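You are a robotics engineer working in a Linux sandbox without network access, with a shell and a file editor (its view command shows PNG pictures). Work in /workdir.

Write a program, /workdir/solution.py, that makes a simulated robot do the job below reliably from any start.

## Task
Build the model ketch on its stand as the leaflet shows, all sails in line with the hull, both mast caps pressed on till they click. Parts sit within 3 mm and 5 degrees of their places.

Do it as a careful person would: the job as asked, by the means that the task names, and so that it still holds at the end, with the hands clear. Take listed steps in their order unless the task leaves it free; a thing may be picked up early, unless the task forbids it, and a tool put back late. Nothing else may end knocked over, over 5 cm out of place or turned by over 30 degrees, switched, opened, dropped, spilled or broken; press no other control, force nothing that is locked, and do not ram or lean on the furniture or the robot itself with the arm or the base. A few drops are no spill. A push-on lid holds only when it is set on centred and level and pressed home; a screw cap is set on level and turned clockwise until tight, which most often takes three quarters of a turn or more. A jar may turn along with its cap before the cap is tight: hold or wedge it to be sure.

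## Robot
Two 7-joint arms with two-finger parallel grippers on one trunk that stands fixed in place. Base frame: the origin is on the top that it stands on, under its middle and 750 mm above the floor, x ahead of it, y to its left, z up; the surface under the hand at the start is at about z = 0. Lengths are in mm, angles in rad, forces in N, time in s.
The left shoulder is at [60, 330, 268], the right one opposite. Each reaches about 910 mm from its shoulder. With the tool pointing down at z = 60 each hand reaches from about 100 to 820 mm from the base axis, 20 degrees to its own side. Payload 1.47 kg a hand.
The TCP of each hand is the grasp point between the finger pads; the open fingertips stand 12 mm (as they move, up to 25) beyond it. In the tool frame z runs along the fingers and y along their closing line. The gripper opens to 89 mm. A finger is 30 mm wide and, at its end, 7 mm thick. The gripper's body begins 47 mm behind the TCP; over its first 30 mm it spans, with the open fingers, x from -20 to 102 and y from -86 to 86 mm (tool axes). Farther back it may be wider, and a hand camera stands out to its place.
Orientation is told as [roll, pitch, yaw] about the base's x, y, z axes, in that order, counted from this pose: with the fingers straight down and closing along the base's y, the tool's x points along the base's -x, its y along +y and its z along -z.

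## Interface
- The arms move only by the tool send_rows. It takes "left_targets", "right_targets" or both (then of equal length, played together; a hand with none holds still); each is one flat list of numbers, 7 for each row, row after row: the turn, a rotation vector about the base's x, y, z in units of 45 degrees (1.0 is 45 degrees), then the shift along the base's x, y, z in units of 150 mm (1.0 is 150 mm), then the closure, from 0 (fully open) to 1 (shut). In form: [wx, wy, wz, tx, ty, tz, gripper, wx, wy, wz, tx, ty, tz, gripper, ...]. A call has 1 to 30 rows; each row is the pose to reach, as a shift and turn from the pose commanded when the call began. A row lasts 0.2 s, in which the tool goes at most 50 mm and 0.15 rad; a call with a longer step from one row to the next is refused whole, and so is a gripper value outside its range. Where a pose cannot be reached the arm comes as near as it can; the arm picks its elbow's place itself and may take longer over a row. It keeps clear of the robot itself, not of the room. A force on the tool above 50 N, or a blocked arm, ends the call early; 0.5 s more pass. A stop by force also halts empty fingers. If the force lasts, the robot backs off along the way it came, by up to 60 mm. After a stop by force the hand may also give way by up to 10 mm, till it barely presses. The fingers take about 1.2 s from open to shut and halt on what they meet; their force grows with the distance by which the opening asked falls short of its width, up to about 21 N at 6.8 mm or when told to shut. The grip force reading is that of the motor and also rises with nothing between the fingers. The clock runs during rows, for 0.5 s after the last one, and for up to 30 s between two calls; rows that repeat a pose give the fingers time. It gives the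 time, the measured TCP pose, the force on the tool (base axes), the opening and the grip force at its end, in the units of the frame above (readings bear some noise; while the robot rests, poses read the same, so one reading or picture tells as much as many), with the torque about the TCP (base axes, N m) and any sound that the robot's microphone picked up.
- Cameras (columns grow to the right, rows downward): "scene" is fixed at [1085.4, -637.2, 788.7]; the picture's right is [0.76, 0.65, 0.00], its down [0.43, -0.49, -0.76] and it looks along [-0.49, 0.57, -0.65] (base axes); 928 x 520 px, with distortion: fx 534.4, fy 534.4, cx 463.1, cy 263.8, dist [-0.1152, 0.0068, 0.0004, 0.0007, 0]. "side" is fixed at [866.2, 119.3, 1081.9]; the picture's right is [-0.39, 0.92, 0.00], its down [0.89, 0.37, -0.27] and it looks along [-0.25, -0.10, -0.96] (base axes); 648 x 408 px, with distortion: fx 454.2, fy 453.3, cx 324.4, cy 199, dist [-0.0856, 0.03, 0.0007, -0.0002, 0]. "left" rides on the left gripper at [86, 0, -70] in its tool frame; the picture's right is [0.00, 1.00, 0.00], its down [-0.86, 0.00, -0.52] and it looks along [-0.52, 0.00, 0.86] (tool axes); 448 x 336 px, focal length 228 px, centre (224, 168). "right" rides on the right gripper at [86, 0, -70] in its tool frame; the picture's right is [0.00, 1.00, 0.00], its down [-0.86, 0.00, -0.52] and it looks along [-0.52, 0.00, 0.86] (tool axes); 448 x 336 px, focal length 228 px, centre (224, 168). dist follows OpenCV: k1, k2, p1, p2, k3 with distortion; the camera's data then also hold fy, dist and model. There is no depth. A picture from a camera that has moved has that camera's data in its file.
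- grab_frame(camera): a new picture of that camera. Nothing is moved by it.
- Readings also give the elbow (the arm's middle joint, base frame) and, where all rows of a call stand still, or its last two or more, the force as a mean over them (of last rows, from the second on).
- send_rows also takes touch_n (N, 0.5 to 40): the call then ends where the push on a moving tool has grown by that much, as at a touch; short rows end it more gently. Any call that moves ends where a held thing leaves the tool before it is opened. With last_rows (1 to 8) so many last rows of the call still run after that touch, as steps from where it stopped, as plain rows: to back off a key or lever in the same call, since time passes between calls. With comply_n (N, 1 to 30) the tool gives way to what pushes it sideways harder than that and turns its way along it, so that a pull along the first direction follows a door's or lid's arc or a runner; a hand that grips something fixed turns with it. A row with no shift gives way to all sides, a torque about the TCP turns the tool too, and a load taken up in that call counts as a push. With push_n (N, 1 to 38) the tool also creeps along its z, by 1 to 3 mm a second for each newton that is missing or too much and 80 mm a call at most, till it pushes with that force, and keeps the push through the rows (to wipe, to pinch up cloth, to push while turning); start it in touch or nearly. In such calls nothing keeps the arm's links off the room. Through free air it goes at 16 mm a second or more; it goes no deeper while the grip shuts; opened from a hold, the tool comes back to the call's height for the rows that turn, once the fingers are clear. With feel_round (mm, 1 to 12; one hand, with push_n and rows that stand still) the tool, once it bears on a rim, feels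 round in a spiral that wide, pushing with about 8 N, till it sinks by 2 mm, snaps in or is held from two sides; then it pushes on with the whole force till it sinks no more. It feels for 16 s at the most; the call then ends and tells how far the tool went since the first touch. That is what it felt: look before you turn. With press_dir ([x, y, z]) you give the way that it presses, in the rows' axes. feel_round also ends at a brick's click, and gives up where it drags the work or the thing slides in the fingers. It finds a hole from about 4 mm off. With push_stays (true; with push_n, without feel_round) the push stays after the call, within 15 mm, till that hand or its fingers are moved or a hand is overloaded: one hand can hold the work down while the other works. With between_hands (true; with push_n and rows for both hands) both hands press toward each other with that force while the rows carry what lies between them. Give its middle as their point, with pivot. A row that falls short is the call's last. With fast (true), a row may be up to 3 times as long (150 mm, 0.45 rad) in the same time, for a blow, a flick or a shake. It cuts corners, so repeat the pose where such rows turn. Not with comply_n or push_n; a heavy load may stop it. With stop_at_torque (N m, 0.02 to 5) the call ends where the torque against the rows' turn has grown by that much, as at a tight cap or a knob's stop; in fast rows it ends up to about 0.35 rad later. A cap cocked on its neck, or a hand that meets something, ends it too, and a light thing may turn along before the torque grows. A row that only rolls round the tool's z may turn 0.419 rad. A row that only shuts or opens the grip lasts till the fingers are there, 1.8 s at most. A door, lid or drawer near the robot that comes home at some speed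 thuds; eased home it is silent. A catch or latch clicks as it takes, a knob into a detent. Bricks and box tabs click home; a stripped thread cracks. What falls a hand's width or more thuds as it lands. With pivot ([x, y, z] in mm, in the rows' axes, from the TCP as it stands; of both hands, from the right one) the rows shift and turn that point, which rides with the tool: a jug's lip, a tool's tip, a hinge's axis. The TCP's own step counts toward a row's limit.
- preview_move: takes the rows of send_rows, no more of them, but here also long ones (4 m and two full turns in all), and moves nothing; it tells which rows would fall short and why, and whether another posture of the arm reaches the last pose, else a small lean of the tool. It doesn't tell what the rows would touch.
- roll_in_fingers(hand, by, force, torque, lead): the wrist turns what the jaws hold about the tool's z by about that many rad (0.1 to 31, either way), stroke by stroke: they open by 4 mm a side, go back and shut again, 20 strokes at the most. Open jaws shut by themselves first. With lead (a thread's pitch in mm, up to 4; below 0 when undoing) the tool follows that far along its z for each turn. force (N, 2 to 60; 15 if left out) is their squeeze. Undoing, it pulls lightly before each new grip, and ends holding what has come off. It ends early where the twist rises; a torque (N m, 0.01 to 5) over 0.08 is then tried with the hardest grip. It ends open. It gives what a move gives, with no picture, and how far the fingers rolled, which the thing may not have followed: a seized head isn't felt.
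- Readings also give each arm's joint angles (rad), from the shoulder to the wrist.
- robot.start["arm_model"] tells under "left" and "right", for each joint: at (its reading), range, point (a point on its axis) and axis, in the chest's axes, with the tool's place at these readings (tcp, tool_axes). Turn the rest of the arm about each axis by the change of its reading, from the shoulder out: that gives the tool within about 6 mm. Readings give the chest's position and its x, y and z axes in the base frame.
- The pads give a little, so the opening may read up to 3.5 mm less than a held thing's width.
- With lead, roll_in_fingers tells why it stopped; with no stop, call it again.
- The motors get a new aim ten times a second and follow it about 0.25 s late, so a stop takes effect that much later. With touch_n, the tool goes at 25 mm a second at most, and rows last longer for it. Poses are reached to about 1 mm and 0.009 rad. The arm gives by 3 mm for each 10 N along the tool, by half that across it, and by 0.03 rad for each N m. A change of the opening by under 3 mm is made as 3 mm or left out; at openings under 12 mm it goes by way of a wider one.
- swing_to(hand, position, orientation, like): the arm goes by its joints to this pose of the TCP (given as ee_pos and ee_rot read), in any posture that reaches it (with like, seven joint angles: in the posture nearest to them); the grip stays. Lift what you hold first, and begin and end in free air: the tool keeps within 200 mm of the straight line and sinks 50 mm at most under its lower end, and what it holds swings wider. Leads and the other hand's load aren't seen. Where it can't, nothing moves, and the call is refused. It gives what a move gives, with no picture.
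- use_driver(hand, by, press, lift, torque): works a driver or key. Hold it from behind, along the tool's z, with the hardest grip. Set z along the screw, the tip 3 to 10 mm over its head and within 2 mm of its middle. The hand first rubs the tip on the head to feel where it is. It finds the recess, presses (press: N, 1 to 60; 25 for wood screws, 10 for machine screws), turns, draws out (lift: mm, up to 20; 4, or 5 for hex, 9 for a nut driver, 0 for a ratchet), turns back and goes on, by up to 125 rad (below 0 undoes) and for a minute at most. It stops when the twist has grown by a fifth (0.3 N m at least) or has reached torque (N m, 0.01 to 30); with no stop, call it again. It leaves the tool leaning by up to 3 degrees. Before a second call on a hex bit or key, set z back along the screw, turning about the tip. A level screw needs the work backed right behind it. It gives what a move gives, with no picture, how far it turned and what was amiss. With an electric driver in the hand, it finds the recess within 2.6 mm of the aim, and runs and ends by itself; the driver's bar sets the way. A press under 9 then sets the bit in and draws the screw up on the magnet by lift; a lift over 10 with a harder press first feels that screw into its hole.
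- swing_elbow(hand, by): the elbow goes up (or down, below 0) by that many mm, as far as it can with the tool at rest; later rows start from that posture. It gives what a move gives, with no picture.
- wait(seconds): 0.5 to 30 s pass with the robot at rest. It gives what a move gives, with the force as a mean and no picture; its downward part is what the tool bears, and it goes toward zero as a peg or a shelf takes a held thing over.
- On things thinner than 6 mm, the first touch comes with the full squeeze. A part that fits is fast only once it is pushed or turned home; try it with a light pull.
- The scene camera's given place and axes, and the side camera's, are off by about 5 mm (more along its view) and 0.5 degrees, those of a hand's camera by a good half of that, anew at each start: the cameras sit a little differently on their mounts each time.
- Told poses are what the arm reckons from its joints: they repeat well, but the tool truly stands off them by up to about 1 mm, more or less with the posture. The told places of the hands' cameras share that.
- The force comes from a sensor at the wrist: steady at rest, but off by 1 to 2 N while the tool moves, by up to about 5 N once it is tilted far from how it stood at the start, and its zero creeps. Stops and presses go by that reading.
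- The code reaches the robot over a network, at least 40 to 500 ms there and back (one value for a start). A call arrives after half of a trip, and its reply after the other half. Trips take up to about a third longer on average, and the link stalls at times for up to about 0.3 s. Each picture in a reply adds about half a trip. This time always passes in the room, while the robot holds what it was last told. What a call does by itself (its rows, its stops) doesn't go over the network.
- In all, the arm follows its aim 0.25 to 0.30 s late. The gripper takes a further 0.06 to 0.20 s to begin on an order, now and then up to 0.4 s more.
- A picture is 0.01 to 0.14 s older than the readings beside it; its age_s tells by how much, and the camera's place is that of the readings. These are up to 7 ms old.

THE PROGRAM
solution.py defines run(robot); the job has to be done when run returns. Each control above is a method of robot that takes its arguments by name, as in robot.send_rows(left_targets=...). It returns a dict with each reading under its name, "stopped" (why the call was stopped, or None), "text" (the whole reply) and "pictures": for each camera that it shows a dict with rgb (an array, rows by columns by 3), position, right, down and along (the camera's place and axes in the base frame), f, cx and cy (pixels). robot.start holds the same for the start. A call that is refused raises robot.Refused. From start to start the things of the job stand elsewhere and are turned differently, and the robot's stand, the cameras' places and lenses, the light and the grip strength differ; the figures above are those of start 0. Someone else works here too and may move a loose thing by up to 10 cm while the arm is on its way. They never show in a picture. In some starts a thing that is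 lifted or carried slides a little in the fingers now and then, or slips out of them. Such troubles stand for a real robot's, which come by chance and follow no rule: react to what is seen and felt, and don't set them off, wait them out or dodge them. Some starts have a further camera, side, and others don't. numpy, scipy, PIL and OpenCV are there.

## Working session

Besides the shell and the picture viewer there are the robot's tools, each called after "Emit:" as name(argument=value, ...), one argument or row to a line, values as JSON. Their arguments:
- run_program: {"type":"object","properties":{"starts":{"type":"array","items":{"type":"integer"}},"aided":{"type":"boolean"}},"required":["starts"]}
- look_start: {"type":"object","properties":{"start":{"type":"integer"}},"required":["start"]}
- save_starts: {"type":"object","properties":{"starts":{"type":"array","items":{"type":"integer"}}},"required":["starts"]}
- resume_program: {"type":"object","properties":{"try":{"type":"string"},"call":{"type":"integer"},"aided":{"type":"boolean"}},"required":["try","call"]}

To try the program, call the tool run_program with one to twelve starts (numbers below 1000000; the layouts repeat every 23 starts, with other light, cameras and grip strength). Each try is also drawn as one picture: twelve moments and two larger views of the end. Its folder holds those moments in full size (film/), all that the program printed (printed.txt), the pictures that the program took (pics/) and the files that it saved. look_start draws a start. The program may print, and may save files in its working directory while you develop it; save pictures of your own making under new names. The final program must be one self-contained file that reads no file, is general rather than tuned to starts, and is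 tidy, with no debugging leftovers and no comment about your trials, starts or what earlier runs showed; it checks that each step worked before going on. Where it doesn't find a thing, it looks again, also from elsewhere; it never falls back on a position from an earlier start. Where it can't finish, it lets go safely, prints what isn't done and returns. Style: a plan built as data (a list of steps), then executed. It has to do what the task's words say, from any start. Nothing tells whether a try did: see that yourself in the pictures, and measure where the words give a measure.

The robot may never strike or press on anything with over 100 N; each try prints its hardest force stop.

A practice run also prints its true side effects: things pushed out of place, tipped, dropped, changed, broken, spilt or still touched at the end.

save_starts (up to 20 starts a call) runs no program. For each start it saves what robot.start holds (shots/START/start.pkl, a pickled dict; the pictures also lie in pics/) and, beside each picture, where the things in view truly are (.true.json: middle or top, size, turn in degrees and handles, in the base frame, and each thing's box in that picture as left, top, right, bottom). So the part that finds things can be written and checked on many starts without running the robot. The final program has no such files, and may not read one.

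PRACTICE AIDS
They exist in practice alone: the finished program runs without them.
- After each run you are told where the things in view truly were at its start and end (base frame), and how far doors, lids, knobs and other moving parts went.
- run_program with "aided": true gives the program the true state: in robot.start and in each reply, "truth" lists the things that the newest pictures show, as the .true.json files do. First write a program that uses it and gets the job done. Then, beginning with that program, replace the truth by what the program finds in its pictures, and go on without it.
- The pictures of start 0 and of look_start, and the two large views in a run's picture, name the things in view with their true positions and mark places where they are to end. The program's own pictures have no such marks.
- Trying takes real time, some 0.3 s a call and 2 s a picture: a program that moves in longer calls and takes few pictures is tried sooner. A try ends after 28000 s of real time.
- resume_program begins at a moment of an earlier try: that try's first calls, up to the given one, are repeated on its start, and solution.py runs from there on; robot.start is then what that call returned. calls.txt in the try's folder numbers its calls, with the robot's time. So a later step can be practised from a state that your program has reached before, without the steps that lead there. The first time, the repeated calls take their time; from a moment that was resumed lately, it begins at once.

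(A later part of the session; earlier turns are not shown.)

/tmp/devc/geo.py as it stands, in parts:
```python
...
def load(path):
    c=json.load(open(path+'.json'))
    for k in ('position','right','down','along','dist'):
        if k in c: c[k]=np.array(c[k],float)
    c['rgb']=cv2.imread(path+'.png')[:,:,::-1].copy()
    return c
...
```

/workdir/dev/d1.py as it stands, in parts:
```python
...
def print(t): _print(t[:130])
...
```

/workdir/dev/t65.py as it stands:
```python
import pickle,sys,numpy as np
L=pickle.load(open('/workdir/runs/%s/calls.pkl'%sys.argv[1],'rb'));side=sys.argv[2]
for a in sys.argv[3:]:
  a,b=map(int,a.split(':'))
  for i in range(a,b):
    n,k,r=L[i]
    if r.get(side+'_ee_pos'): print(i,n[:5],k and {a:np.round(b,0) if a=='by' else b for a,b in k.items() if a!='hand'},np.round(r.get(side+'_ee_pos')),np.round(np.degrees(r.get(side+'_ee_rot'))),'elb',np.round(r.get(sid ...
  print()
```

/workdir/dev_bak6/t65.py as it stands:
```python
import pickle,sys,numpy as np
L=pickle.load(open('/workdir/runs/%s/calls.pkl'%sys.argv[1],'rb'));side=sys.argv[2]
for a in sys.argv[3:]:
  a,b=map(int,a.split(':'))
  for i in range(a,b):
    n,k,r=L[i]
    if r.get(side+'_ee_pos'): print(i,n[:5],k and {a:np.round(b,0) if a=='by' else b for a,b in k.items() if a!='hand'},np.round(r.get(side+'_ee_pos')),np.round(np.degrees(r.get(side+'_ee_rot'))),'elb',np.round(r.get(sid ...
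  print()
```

```bash
cd /workdir/dev; grep -n "c80[0-9] \|c79[0-9] " ../runs/039_start73/log.txt | cut -c1-200; python t65.py 039_start73 left 798:806 | cut -c1-200;  python t65.py 039_start73 right 798:806 | cut -c1-200; python - <<'E'
import pickle
L=pickle.load(open('/workdir/runs/039_start73/calls.pkl','rb'))
for i in range(799,805): print(i,L[i][0],{k:v for k,v in L[i][2].items() if k in('stopped','note','short','time')},list(L[i][2])[:3])
E
sed -n 800,810p ../runs/039_start73/calls.txt | cut -c1-200; grep -n "def gap" -A5 p1_core.py; grep -n "def between" -A8 p1_core.py
```

```text
110:[683/138 t1423 c804 v148] SETBACK a move was refused: row 1 steps farther than a row can; nothing moved
798 send_ {} [390. 420. 340.] [-0.  0. 90.] elb [-23. 313. 553.] [-0.22 -0.47 -0.03  2.17 -0.01  1.44 -1.82] 
800 send_ {} [390. 420. 340.] [-0.  0. 90.] elb [-23. 313. 553.] [-0.22 -0.47 -0.03  2.17 -0.01  1.44 -1.82] 
801 send_ {} [390. 420. 340.] [-0.  0. 90.] elb [-23. 313. 553.] [-0.22 -0.47 -0.03  2.17 -0.01  1.44 -1.82] 
802 swing {'by': np.float64(86.0)} [390. 420. 340.] [-0.  0. 90.] elb [-23. 313. 553.] [-0.22 -0.47 -0.03  2.17 -0.01  1.44 -1.82] 
803 send_ {} [390. 420. 340.] [-0.  0. 90.] elb [-23. 313. 553.] [-0.22 -0.47 -0.03  2.17 -0.01  1.44 -1.82] 
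804 send_ {} [390. 420. 340.] [-0.  0. 90.] elb [-23. 313. 553.] [-0.22 -0.47 -0.03  2.17 -0.01  1.44 -1.82] 
805 swing {'by': np.float64(69.0)} [390. 420. 340.] [-0.  0. 90.] elb [-23. 313. 553.] [-0.22 -0.47 -0.03  2.17 -0.01  1.44 -1.82] 

798 send_ {} [  95. -145.  243.] [ 0. 15. -0.] elb [ -58. -512.  472.] [ 1.01 -0.99  0.05  2.73  0.27  1.54 -2.13] 
800 send_ {} [  95. -145.  323.] [ 0. 15. -0.] elb [ -50. -505.  483.] [ 1.02 -0.94  0.03  2.48  0.25  1.73 -2.08] 
801 send_ {} [  93. -246.  322.] [ 1.  1. 62.] elb [  66. -610.  370.] [ 1.57 -1.4  -0.12  2.58 -0.1   1.96 -2.7 ] 
802 swing {'by': np.float64(86.0)} [  92. -246.  322.] [ 1.  1. 61.] elb [  47. -609.  372.] [ 1.51 -1.39 -0.09  2.58 -0.08  1.95 -2.76] 
803 send_ {} [  93. -248.  322.] [ 1.  1. 42.] elb [  22. -607.  370.] [ 1.42 -1.4  -0.08  2.59 -0.06  1.95 -2.49] 
804 send_ {} [  93. -249.  383.] [ 1.  1. 42.] elb [  28. -591.  407.] [ 1.44 -1.26 -0.07  2.37 -0.05  2.03 -2.49] 
805 swing {'by': np.float64(69.0)} [  94. -249.  382.] [ 1.  1. 42.] elb [  28. -591.  407.] [ 1.44 -1.26 -0.07  2.37 -0.05  2.03 -2.49] 

799 grab_frame {'stopped': None} ['stopped', 'taken']
800 send_rows {'stopped': None, 'time': 1417.3} ['stopped', 'time', 'left_ee_pos']
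801 send_rows {'stopped': None, 'time': 1421.1} ['stopped', 'time', 'left_ee_pos']
802 swing_elbow {'stopped': None, 'time': 1422.3} ['stopped', 'time', 'left_ee_pos']
803 send_rows {'stopped': None, 'time': 1423.8} ['stopped', 'time', 'left_ee_pos']
804 send_rows {'stopped': None, 'time': 1426.0} ['stopped', 'time', 'left_ee_pos']
800 1415.5 s grab_frame
801 1417.3 s send_rows
802 1421.1 s send_rows
803 1422.3 s swing_elbow
804 1423.8 s send_rows
805 1426.0 s send_rows
806 1427.5 s swing_elbow
807 1431.8 s send_rows
808 1433.7 s send_rows
809 1435.0 s send_rows
810 1435.4 s grab_frame
59:def gap(a, b):
60-    """How far two poses are apart: mm and degrees."""
61-    return np.linalg.norm(a[:3, 3] - b[:3, 3]), np.degrees(np.linalg.norm(rotvec(inv(a) @ b)))
62-
63-
64-def angle(u, v):
68:def between(a, b, s):
69-    pose = turn(rotvec(b @ inv(a)) * s) @ a
70-    pose[:3, 3] = a[:3, 3] + (b[:3, 3] - a[:3, 3]) * s
71-    return pose
72-
73-
74-def align(u, v):
75-    """The least turn that takes direction u to direction v."""
76-    axis = np.cross(unit(u), unit(v))
```

```bash
cd /workdir/dev; ls; wc -l p[1-9]_*.py d1.py; cat b.sh mk.sh; cat p8_job.py
```

```text
b.sh
cases.pkl
cases.py
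d1.py
devlib.py
dims.pkl
e1.py
e2.py
e3.py
e4.py
e5.py
e6.py
geo.py
kin0.py
lg.sh
lib0.py
lk.sh
m1.py
m10.py
m11.py
m12.py
m13.py
m14.py
m15.py
m16.py
m17.py
m18.py
m19.py
m2.py
m20.py
m21.py
m22.py
m23.py
m24.py
m25.py
m3.py
m4.py
m5.py
m6.py
m7.py
m8.py
m9.py
meas.py
mk.sh
mkcases.py
mount1.pkl
mount7.pkl
mounts13.pkl
mounts8.pkl
o1.txt
o2.txt
old_p2.py
p1_core.py
p2_parts.py
p3_view.py
p4_fit.py
p5_arm.py
p6_plan.py
p7_find.py
p8_job.py
p9_do.py
poses.pkl
prof.out
show.py
showlog.py
slides.pkl
stats.py
stats2.py
stats3.py
sub.py
t1.py
t10.py
t11.py
t12.py
t13.py
t14.py
t15.py
t16.py
t17.py
t18.py
t19.py
t2.py
t20.py
t21.py
t22.py
t23.py
t24.py
t25.py
t26.py
t27.py
t28.py
t29.py
t3.py
t30.py
t31.py
t32.py
t33.py
t34.py
t35.py
t36.py
t37.py
t38.py
t39.py
t4.py
t40.py
t41.py
t42.py
t43.py
t44.py
t45.py
t46.py
t47.py
t48.py
t49.py
t5.py
t50.py
t51.py
t52.py
t53.py
t54.py
t55.py
t56.py
t57.py
t58.py
t59.py
t6.py
t60.py
t61.py
t62.py
t63.py
t64.py
t65.py
t66.py
t67.py
t68.py
t69.py
t7.py
t70.py
t7lib.py
t8.py
t9.py
tile.py
x.py
xdrop.py
xf.py
xp.py
xs.py
   251 p1_core.py
   223 p2_parts.py
   176 p3_view.py
   111 p4_fit.py
   155 p5_arm.py
   392 p6_plan.py
   411 p7_find.py
   435 p8_job.py
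   534 p9_do.py
    67 d1.py
  2755 total
#!/bin/bash
cd /workdir/dev; ./mk.sh p[1-9]_*.py d1.py x.py
#!/bin/bash
cd /workdir/dev; cat "$@" > ../solution.py; python3 -m py_compile ../solution.py


# ---------------------------------------------------------------- the plan

@dataclass
class Step:
    """What is to be done with a part; for a fit, also what it goes onto and where on that."""
    action: str
    part: str
    parent: str = None
    seat: tuple = None


PLAN = [
    Step("fit", "red hull", "stand", (0, 0, 29.5)),
    Step("fit", "blue hull", "red hull", (0, 0, 46.8)),
    Step("fit", "rudder", "blue hull", (-143, 0, -2)),
    Step("fit", "bowsprit", "blue hull", (120, 0, 4.2)),
    Step("fit", "cask", "blue hull", (-29, 0, 0)),
    Step("fit", "hatch", "blue hull", (76, 0, 0)),
    Step("fit", "dinghy", "blue hull", (13, 0, 0)),
    Step("fit", "cabin", "blue hull", (-62, 0, 0)),
    Step("fit", "lifebuoy", "cabin", (0, 0, 19.4)),
    Step("fit", "short mast", "blue hull", (-95, 0, 0)),
    Step("fit", "long mast", "blue hull", (50, 0, 0)),
    Step("fit", "small sail", "short mast", (0, 0, 24)),
    Step("fit", "large sail", "long mast", (0, 0, 24)),
    Step("fit", "topsail", "long mast", (0, 0, 118)),
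    Step("fit", "foresail", "blue hull", (103, 0, 0)),
    Step("fit", "mizzen cap", "short mast", (0, 0, 108)),
    Step("press", "mizzen cap"),
    Step("fit", "main cap", "long mast", (0, 0, 184)),
    Step("press", "main cap"),
    *[Step("check", name) for name in ("rudder", "bowsprit", "cask", "hatch", "dinghy", "cabin", "lifebuoy", "foresail")],
    Step("trim", "small sail"),
    Step("trim", "topsail"),
    Step("trim", "large sail"),
]
TRIES = 7


# ---------------------------------------------------------------- the workplace: what is where, moving and looking

HOME_HEIGHT = 340.0
SURVEY = ((-330, 40), (-350, -150), (-120, -170), (-100, 20), (130, 20), (130, -170), (370, -150), (350, 40))
SEEN = 0.25  # the likeness from which a part counts as seen


@dataclass(eq=False)
class Part(Body):
    kind: Kind = None
    parent: Body = None
    seat: np.ndarray = None
    support: str = "ground"  # or "holder" or "seat"; None while it is held, or it is not known where it fell
    perch: float = 0.0  # how far above the board the top is that it lies on, if that is the stand's or a hull's
    tumbled: bool = False  # whether it may lie any way up
    handy: bool = False  # whether it lies so that one move will take it to its seat
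    built: bool = False
    clicks: int = 0  # how many had been heard when it was last taken
    misses: list = field(default_factory=list)  # tool poses with which it could not be taken


@dataclass(eq=False)
class Area:
    """A level rectangle in which a part is looked for."""
    centre: np.ndarray
    reach: tuple
    distance: float  # from how far it is looked at
    share: float  # how much of a sure likeness will do there
    under: list = ()  # the bodies on top of which it lies


def swivelled(pose, degrees):
    return [pose @ turn(EZ, a) for a in degrees]


def middle_of(body):
    return apply(body.pose, body.shape.middle)


class Workplace:
    def __init__(self, robot):
        self.robot = robot
        self.arms = [Arm(robot, side) for side in ("left", "right")]
        self.greys = {arm.side: np.array([4.8, 0.05, 0.12]) for arm in self.arms}
        self.stand, self.board, self.holders, self.leaflet = (
            Body(None, shape, name) for shape, name in
            ((STAND, "stand"), (BOARD, "board"), (HOLDERS, "holders"), (LEAFLET, "leaflet")))
        self.pedestals = [Body(shift(*arm.shoulder[:2]), PEDESTAL) for arm in self.arms]
        self.parts = {}
        for step in PLAN:
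            if step.action == "fit":
                kind = KINDS[step.part]
                self.parts[step.part] = Part(None, kind.shape, step.part, kind=kind, seat=shift(*step.seat),
                                             parent=self.parts.get(step.parent, self.stand))

    def other(self, arm):
        return self.arms[arm is self.arms[0]]

    def clicks(self):
        return sum(arm.clicks for arm in self.arms)

    def bodies(self, *but):
        """All that stands in a known place."""
        known = [self.stand, self.holders, self.leaflet, *self.pedestals, *[part for part in self.parts.values() if part.support]]
        return [body for body in known if body.pose is not None and body not in but]

    def screens(self, part, *but):
        """What may hide a part. For a broad one that has fallen, also the long straight rims that could pass for its edges."""
        rims = [Body(self.board.pose, BOARD_RIM), Body(self.leaflet.pose, LEAFLET_RIM)]
        return self.bodies(part, *but) + rims * (part.tumbled and part.kind.broad)

    def room(self, arm, bodies=None):
        """What an arm has to keep clear of, once the other one is at home."""
        return Room(self.board.pose, [*(self.bodies() if bodies is None else bodies), Body(self.home(self.other(arm)), PALM)])

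    def goal(self, part):
        """Where a part belongs. On a mast it follows the mast's lean, but stays in line with the hull."""
        parent = part.parent
        if parent is not self.stand and not parent.built:
            return self.goal(parent) @ part.seat
        pose = parent.pose
        if parent is not self.stand and parent.kind.symmetry == ROUND:
            keel = parent.parent.pose
            pose = shift(*pose[:3, 3] - keel[:3, 3]) @ about(keel[:3, 3], align(keel[:3, 2], pose[:3, 2])) @ keel
        return pose @ part.seat

    def level(self, body):
        """The height at which the stand, or a part on it, belongs."""
        return BOARD_HEIGHT if body is self.stand else self.level(body.parent) + body.seat[2, 3]

    def riders(self, body):
        built = [part for part in self.parts.values() if part.built and part.parent is body]
        return built + [rider for part in built for rider in self.riders(part)]

    def hulls(self, *but):
        """The hulls that are on the stand, the lower one first."""
        return [part for part in self.parts.values() if part.shape in (RED_HULL, BLUE_HULL) and part.support == "seat" and part not in but]

    @staticmethod
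    def home(arm):
        side = np.sign(arm.shoulder[1])
        return shift(390, (340 if arm.held else 420) * side, HOME_HEIGHT) @ turn(EZ, 90 * side) @ TOOL_DOWN

    def away(self, arm):
        return gap(arm.pose, self.home(arm))[0] > 20

    def move(self, arm, goal, opening=None):
        """Brings a hand to a pose, once the other one is at home."""
        other = self.other(arm)
        if self.away(other):
            self.travel(other, self.home(other))
        self.travel(arm, goal, opening)

    def travel(self, arm, goal, opening=None):
        """Brings a hand to a pose by a free way. The fingers take their new opening where nothing is between or beside them."""
        other = self.other(arm)
        load = [Body(other.pose @ other.held.pose, other.held.shape)] if other.held else []
        room = Room(self.board.pose, self.bodies() + hand_bodies(other.pose, other.opening) + load)
        if opening is not None and abs(opening - arm.opening) > 2:
            widths = np.linspace(arm.opening, opening, 8)
            roomy = (pose for pose in (arm.pose, goal) if min(room.hand_clearance(pose, width) for width in widths) > 3)
            self.travel(arm, next(roomy, self.home(arm)))
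            arm.grip(opening)
        if max(gap(arm.pose, goal)) < 0.5:
            return
        for poses in route(arm, goal, room):
            stopped = arm.travel(poses[1:-1:2] + poses[-1:])
            if stopped:
                raise Setback(f"stopped on the way: {stopped}")
        if gap(arm.pose, goal)[0] > 3 and (arm.follow([goal]) or gap(arm.pose, goal)[0] > 3):
            raise NoWay("the arm falls short")

    def look(self, arm):
        view = arm.look()
        view.balance(self.board.pose, self.bodies(), self.greys[arm.side])
        self.greys[arm.side] = view.grey
        return view

    def look_at(self, body, distance, earlier=(), arms=None, opening=80):
        """Takes a picture of a body from a free place with a clear view, away from the earlier views."""
        target, blockers, found = middle_of(body), self.bodies(body), []
        sample = apply(body.pose, body.shape.skin[0][::max(1, len(body.shape.skin[0]) // 40)])
        for arm in arms or self.arms:
            poses, costs = viewpoints(arm, target, distance, [view.pose[:3, 3] for view in earlier])
            costs += self.away(self.other(arm)) + np.linalg.norm(target - arm.shoulder) / 100
            room, best = self.room(arm), np.inf
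            for k in np.argsort(costs):
                if costs[k] >= best:
                    break
                if (all(room.hand_clearance(poses[k], width) >= 12 for width in (FULL_OPENING, 20))
                        and room.arm_clearance(arm.shoulder, poses[k:k + 1]) > 10):
                    cost = costs[k] + 8 * obscured((poses[k] @ arm.mount.pose)[:3, 3], sample, blockers).mean()
                    found.append((cost, arm, poses[k]))
                    best = min(best, cost + 1)
        for _, arm, pose in sorted(found, key=first)[:6]:
            with suppress(NoWay):
                self.move(arm, pose, opening)
                return self.look(arm)
        raise Setback(f"no view of the {body.name}")

    def inspect(self, body, count=2, views=(), arms=None):
        """Close views of a body: the given ones and new ones, up to a count."""
        views = list(views)
        while len(views) < count:
            views.append(self.look_at(body, 135 + 0.8 * body.shape.radius, views, arms))
        return views

    def survey(self, centre, reach, distance, views=()):
        """Views that together show the table round a centre: the given ones, and new ones for what they lack."""
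        views, spots = list(views), apply(centre, grid((*reach, 0), 30))
        spots = spots[~obscured(centre[:3, 3] + 5000 * EZ, spots, self.bodies())]
        for k in itertools.count():
            if not len(spots):
                return views
            if k == len(views):
                crowd = (np.linalg.norm(spots[:, None] - spots, axis=2) < 0.45 * distance).sum(1)
                spot = spots[crowd.argmax()]
                spots = spots[np.linalg.norm(spots - spot, axis=1) > 50]
                views.append(self.look_at(Body(shift(*spot), CAP, "table"), distance))
            spots = spots[~views[k].shows(spots, 1.6 * distance, self.bodies())]

    # ---- getting ready

    def get_ready(self):
        """Finds the tray and the leaflet, calibrates the hands' cameras and finds the loose parts."""
        for arm in self.arms:
            arm.follow([shift(z=max(0, HOME_HEIGHT - arm.pose[2, 3])) @ arm.pose])
            arm.travel(leg(arm.shoulder, arm.pose, self.home(arm), arm.wind)[0][::-2][::-1])
        picture = self.robot.grab_frame(camera="scene")["pictures"]["scene"]
        overview = View(picture, Body(camera_pose(picture)))
        self.set_board(find_tray(overview))
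        self.stand.pose = self.board.pose
        self.leaflet.pose = find_leaflet([overview], self.board.pose)
        views = [self.look_at(Body(self.board.pose @ shift(*spot), CAP, "tray"), 330, opening=opening)
                 for spot, opening in zip(SURVEY, itertools.cycle((30, 55, FULL_OPENING, 70)))]
        for arm in self.arms:
            self.fit_fingers(arm, [arm.first_view, *views])
        tray = Body(self.board.pose, TRAY)
        track(tray, views, (), (5, 5, 1, 0.1, 0.1, 1), (25, 25, 0), [(0, 0, a) for a in (-1, 0, 1)])
        self.set_board(tray.pose)
        self.stand.pose = self.board.pose
        if not self.find_stand(views):
            self.stand.pose = None
            raise Setback("the stand is covered or missing")
        views += self.calibrate(views)
        fit([(view, self.board) for view in views], {self.board: (2, 2, 0.3, 0, 0, 0.3)}, self.bodies(), (3, 2, 2))
        self.set_board(self.board.pose)
        note(f"board from stand {(inv(self.stand.pose) @ self.board.pose)[:2, 3].round(1)} {heading(inv(self.stand.pose) @ self.board.pose):.2f}")
        fit([(overview, self.board), (overview, self.stand)], {overview.mount: (8, 8, 8, 0.7, 0.7, 0.7)}, (), (10, 8, 6, 4, 3, 2))
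        self.leaflet.pose = find_leaflet([overview], self.board.pose)
        track(self.leaflet, views, self.bodies(self.leaflet), (4, 4, 0.5, 0.2, 1, 1), (14, 14, 0), [(0, 0, a) for a in range(-2, 3)])
        self.find_parts(views)

    def set_board(self, pose):
        """Takes the board to lie flat on the table at a pose, with the parts that come in holders in them."""
        self.board.pose = self.holders.pose = flat(pose, BOARD_HEIGHT)
        for part in self.parts.values():
            if part.kind.holder is not None:
                part.pose, part.support = self.board.pose @ part.kind.holder, "holder"

    @staticmethod
    def fit_fingers(arm, views):
        """Corrects the camera's place on the hand by where it sees the fingers."""
        terms = [(view, finger) for view in views if view.side == arm.side for finger in fingers_of(view)]
        for reach, step, blur in ((8, 1.0, 1.5), (1.6, 0.4, 0)):
            shifts = grid([reach] * 3, step)
            arm.mount.pose = shift(*-shifts[agreement(terms, (), shifts, blur).argmax()]) @ arm.mount.pose
        fit(terms, {arm.mount: (2, 2, 2, 0.3, 0.3, 0.3)}, reaches=(3, 2, 2))

    def calibrate(self, earlier):
        """Fits each camera's mount from views all round the stand, and brings both arms to agree on where that is."""
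        stands, taken = [], []
        for arm in self.arms:
            taken += self.inspect(self.stand, 4, arms=[arm])
            views = [view for view in [arm.first_view, *earlier, *taken] if view.side == arm.side]
            stand = Body(self.stand.pose, STAND)
            terms = [(view, body) for view in views for body in [stand, *fingers_of(view)]]
            fit(terms, {stand: (2, 2, 1, 0.1, 0.1, 0.5), arm.mount: (1, 1, 1, 0.35, 0.35, 0.35)}, self.bodies(self.stand), (5, 4, 3, 2, 2))
            stands.append(stand.pose)
        self.stand.pose = flat(between(*stands, 0.5), BOARD_HEIGHT)
        for arm, stand in zip(self.arms, stands):
            arm.offset = (self.stand.pose - stand)[:3, 3]
            arm.pose = arm.aim = shift(*arm.offset) @ arm.pose
            note(f"offset {arm.offset.round(1)}")
        return taken

    # ---- finding parts

    def find_parts(self, views):
        """Finds the loose parts: the hulls first, then the small ones, each where it is likeliest."""
        centre, reach = self.board.pose @ shift(0, -80), (480, 170)
        views = self.survey(centre, reach, 330, views)
        for large in (True, False):
            missing = [part for part in self.parts.values() if part.pose is None and part.kind.large == large]
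            offers = [(score, kind, pose) for kind in dict.fromkeys(part.kind for part in missing)
                      for score, pose in candidates(kind, False, views, self.bodies(), self.board.pose, centre, np.add(reach, 50))]
            for score, kind, pose in sorted(offers, key=first, reverse=True):
                part = next((part for part in missing if part.kind is kind and part.pose is None), None)
                points = apply(pose, np.r_[kind.shape.skin[0], [kind.shape.centroid]])
                clear = all(other.shape.distance(apply(inv(other.pose), points)) > -3 for other in self.bodies())
                if part and clear and score > SEEN:
                    part.pose = pose
                    note(f"found {part.name} {score:.2f}", part)
        for part in self.parts.values():
            if part.pose is None:
                self.search(part)

    def locate(self, part):
        """Looks closely at a part and fits it; searches for it if it is not plainly where it was."""
        score = -np.inf if part.pose is None or part.support is None else self.examine(part)
        if score < (part.kind.sure if part.support == "ground" else max(SEEN, part.kind.least)):
            self.search(part, score)

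    def areas(self, part):
        """Where to look for a part, in turn: round its last place, on the stand, all over the board and then the table."""
        tray = self.board.pose
        board, table = Area(tray @ shift(0, -40), (540, 210), 330, 0.7), Area(shift(450, tray[1, 3], BOARD_HEIGHT), (340, 700), 330, 0.7)
        last = replace(board, distance=220, share=0.6)
        if part.pose is None:
            return [board, table, last]
        spot, pile = middle_of(part), [self.stand, *self.hulls()]
        tops = [Area(under[-1].pose @ shift(z=under[-1].shape.solids[0].corners[:, 2].max() + 1), (140, 30), 200, 0.6, under)
                for under in (pile, pile[:1])[:len(pile)]]
        by_stand = np.abs(apply(inv(self.stand.pose), spot)[:2] / (220, 100)).max() < 1
        return [Area(shift(*spot[:2], BOARD_HEIGHT), (150, 150), 300, 0.8), *([*tops, board] if by_stand else [board, *tops]), table, last]

    def search(self, part, score=-np.inf):
        """Looks for a part: in its holder or its seat if it was last near these, and then farther and farther afield.

        score: its likeness where it is believed to be. The longer the search, the less of a likeness will do,
        but a part that the fingers have missed twice is looked for everywhere unless it is plainly seen.
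        """
        tray, kind, areas = self.board.pose, part.kind, self.areas(part)
        found = [(score if part.support == "ground" else -np.inf, replace(part))]
        part.tumbled, part.support, part.handy = part.tumbled or part.support != "ground", None, False
        for support, pose in (("seat", self.goal(part)), ("holder", None if kind.holder is None else tray @ kind.holder)):
            guess = replace(part, pose=pose, support=support)
            near = part.pose is not None and pose is not None and np.linalg.norm((middle_of(guess) - middle_of(part))[:2]) < 40
            if near and self.examine(guess) > 0.83 * kind.sure:
                part.pose, part.support = guess.pose, support
                return
        for area in areas:
            views = self.survey(area.centre, area.reach, area.distance)
            perch = area.centre[2, 3] - 1 - BOARD_HEIGHT if area.under else 0.0
            offers = candidates(kind, part.tumbled, views, self.screens(part, *area.under), shift(z=perch) @ tray, area.centre, np.add(area.reach, 30))
            note(f"  search {part.name} {len(views)} views perch {perch:.0f} {[round(float(score), 2) for score, _ in offers]}")
            doubt = 0.3 * kind.sure * bool(area.under)  # the fittings up there easily pass for a part
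            for score, pose in offers[:3]:
                if score > 0.1 + doubt and max(found, key=first)[0] < kind.sure - doubt:
                    guess = replace(part, pose=pose, support="ground", perch=perch)
                    found.append((self.examine(guess) - doubt, guess))
            score, guess = max(found, key=first)
            if score > kind.sure * (area.share if len(part.misses) < 2 or area is areas[-1] else 1):
                part.pose, part.support, part.perch = guess.pose, "ground", guess.perch
                return
            part.tumbled = True
        raise Setback(f"the {part.name} is nowhere to be seen")

    def examine(self, part, views=()):
        """Fits a part in close views, near where it is believed to be. Gives its likeness."""
        views = self.inspect(part, 2, views)
        if part.support == "holder" and part.kind.swivels:
            seek(part, views, self.bodies(part), swivelled(part.pose, range(0, 360, 3)), (5, 5, 0), RESTING)
        elif part.support == "holder":
            track(part, views, self.bodies(part), RESTING, (6, 6, 0), [(0, 0, a) for a in range(-32, 33, 4)])
        elif part.support == "seat":
            self.fit_seat(part, views)
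            self.fit_seated(part, views)
        else:
            believed, floor = part.pose, shift(z=part.perch) @ self.board.pose
            while lead_of_best(part, believed, views, self.screens(part), floor) < 0.05 and len(views) < 5:
                views = self.inspect(part, len(views) + 1, views)
        score = likeness(part, views, self.screens(part))
        note(f"  examined {part.name} {part.support} {len(views)} views {score:.2f} ({agreement([(v, part) for v in views], self.bodies(part))[0]:.2f})", part)
        return score

    def displace(self, body, pose):
        """Gives a body a new pose; all that is built on it goes along."""
        for rider in self.riders(body):
            rider.pose = pose @ inv(body.pose) @ rider.pose
        body.pose = pose

    def fit_seat(self, part, views):
        """Fits what a part goes onto, a mast with the sleeves on it. Tells whether the newest view shows that it has moved."""
        parent, before = part.parent, part.parent.pose
        sails = [sail for sail in {*self.parts.values(), part} if sail.parent is parent and sail.support == "seat" and sail.kind.swivels]
        sleeves = [Solid((sail.shape.solids[0].corners + sail.seat[:3, 3]).reshape(2, -1, 3)) for sail in sails]
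        sheets = [Body(sail.pose, Shape(*sail.shape.solids[1:])) for sail in sails]
        twin = Body(before, Shape(*parent.shape.solids, *sleeves) if sails else parent.shape, pivot=parent.pivot)
        blockers = self.bodies(parent, *sails) + sheets + [arm.held for arm in self.arms if arm.held]
        if sum(view.support(twin, STILL, blockers, 0)[1] for view in views) < 60:
            return False
        if parent.pivot:
            spread, reach = (0.7, 0.7, 0.7, 1, 1, 0), (0, 0, 0)
            turns = [(a, b, 0) for a in range(-2, 3) for b in range(-2, 3)]
        else:
            spread, reach, turns = (1, 1, 0.3, 0.4, 0.1, 0.3), (8, 8, 0), [(0, 0, a) for a in range(-3, 4)]
            twin.pose = flat(before, self.level(parent))
        score, pose = track(twin, views, blockers, spread, reach, turns), twin.pose
        newest = agreement([(views[-1], twin)], blockers)[0]
        alone = track(twin, views[-1:], blockers, spread, reach, turns) if len(views) > 1 else 0
        moved = alone > max(0.35, newest + 0.15) and np.linalg.norm(apply(twin.pose, part.seat[:3, 3]) - apply(pose, part.seat[:3, 3])) > 2
        if moved or score > (0.2 if parent.pivot else 0.3):
            self.displace(parent, twin.pose if moved else pose)
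        elif not parent.pivot:
            raise Setback(f"the {parent.name} is not where it was")
        note(f"    seat {score:.2f} {newest:.2f} {alone:.2f} {'MOVED' * int(moved)} moved {(apply(parent.pose, part.seat[:3, 3]) - apply(before, part.seat[:3, 3])).round(1)} {np.degrees(rotvec(parent.pose @ inv(before))).round(1)}")
        return moved

    def find_stand(self, views=()):
        """Finds the stand by the uppermost hull on it, and tells whether it could. If it was pushed, all that is built has gone along."""
        top = [self.stand, *self.hulls()][-1]
        views = self.inspect(top, 2, views, [arm for arm in self.arms if not arm.held])
        twin = Body(flat(top.pose, self.level(top)), top.shape)
        turns = [(0, 0, a) for a in np.arange(-30, 31, 1.5)]
        score = track(twin, views, self.bodies(top), (2, 2, 0.3, 0, 0, 0.5), (110, 110, 0), turns)
        note(f"  review {top.name} {score:.2f} {np.round(gap(twin.pose, top.pose), 1)}")
        if score > 0.3:
            self.displace(self.stand, flat(twin.pose, BOARD_HEIGHT))
            self.displace(top, twin.pose)
        elif top is not self.stand and not top.built:
            top.support = None
            return self.find_stand()
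        return score > 0.3

    def fit_seated(self, part, views):
        """Fits a part that was let go in its seat, from where it belongs and from where it was let go."""
        goal = self.goal(part)
        like = min(goal @ likes_of(part.kind), key=lambda pose: gap(pose, part.pose)[1])
        turns = [(0, 0, a) for a in range(-30, 31, 2)] if part.kind.swivels else [(0, 0, 0), *np.r_[np.eye(3), -np.eye(3)] * 3]
        found = []
        for part.pose, doubt in ((like, 0), (part.pose, 0.02)):
            found.append((track(part, views, self.bodies(part), (1, 1, 1, 1.5, 1.5, 2), (4, 4, 4), turns) - doubt, part.pose))
        part.pose = max(found, key=first)[1]
```

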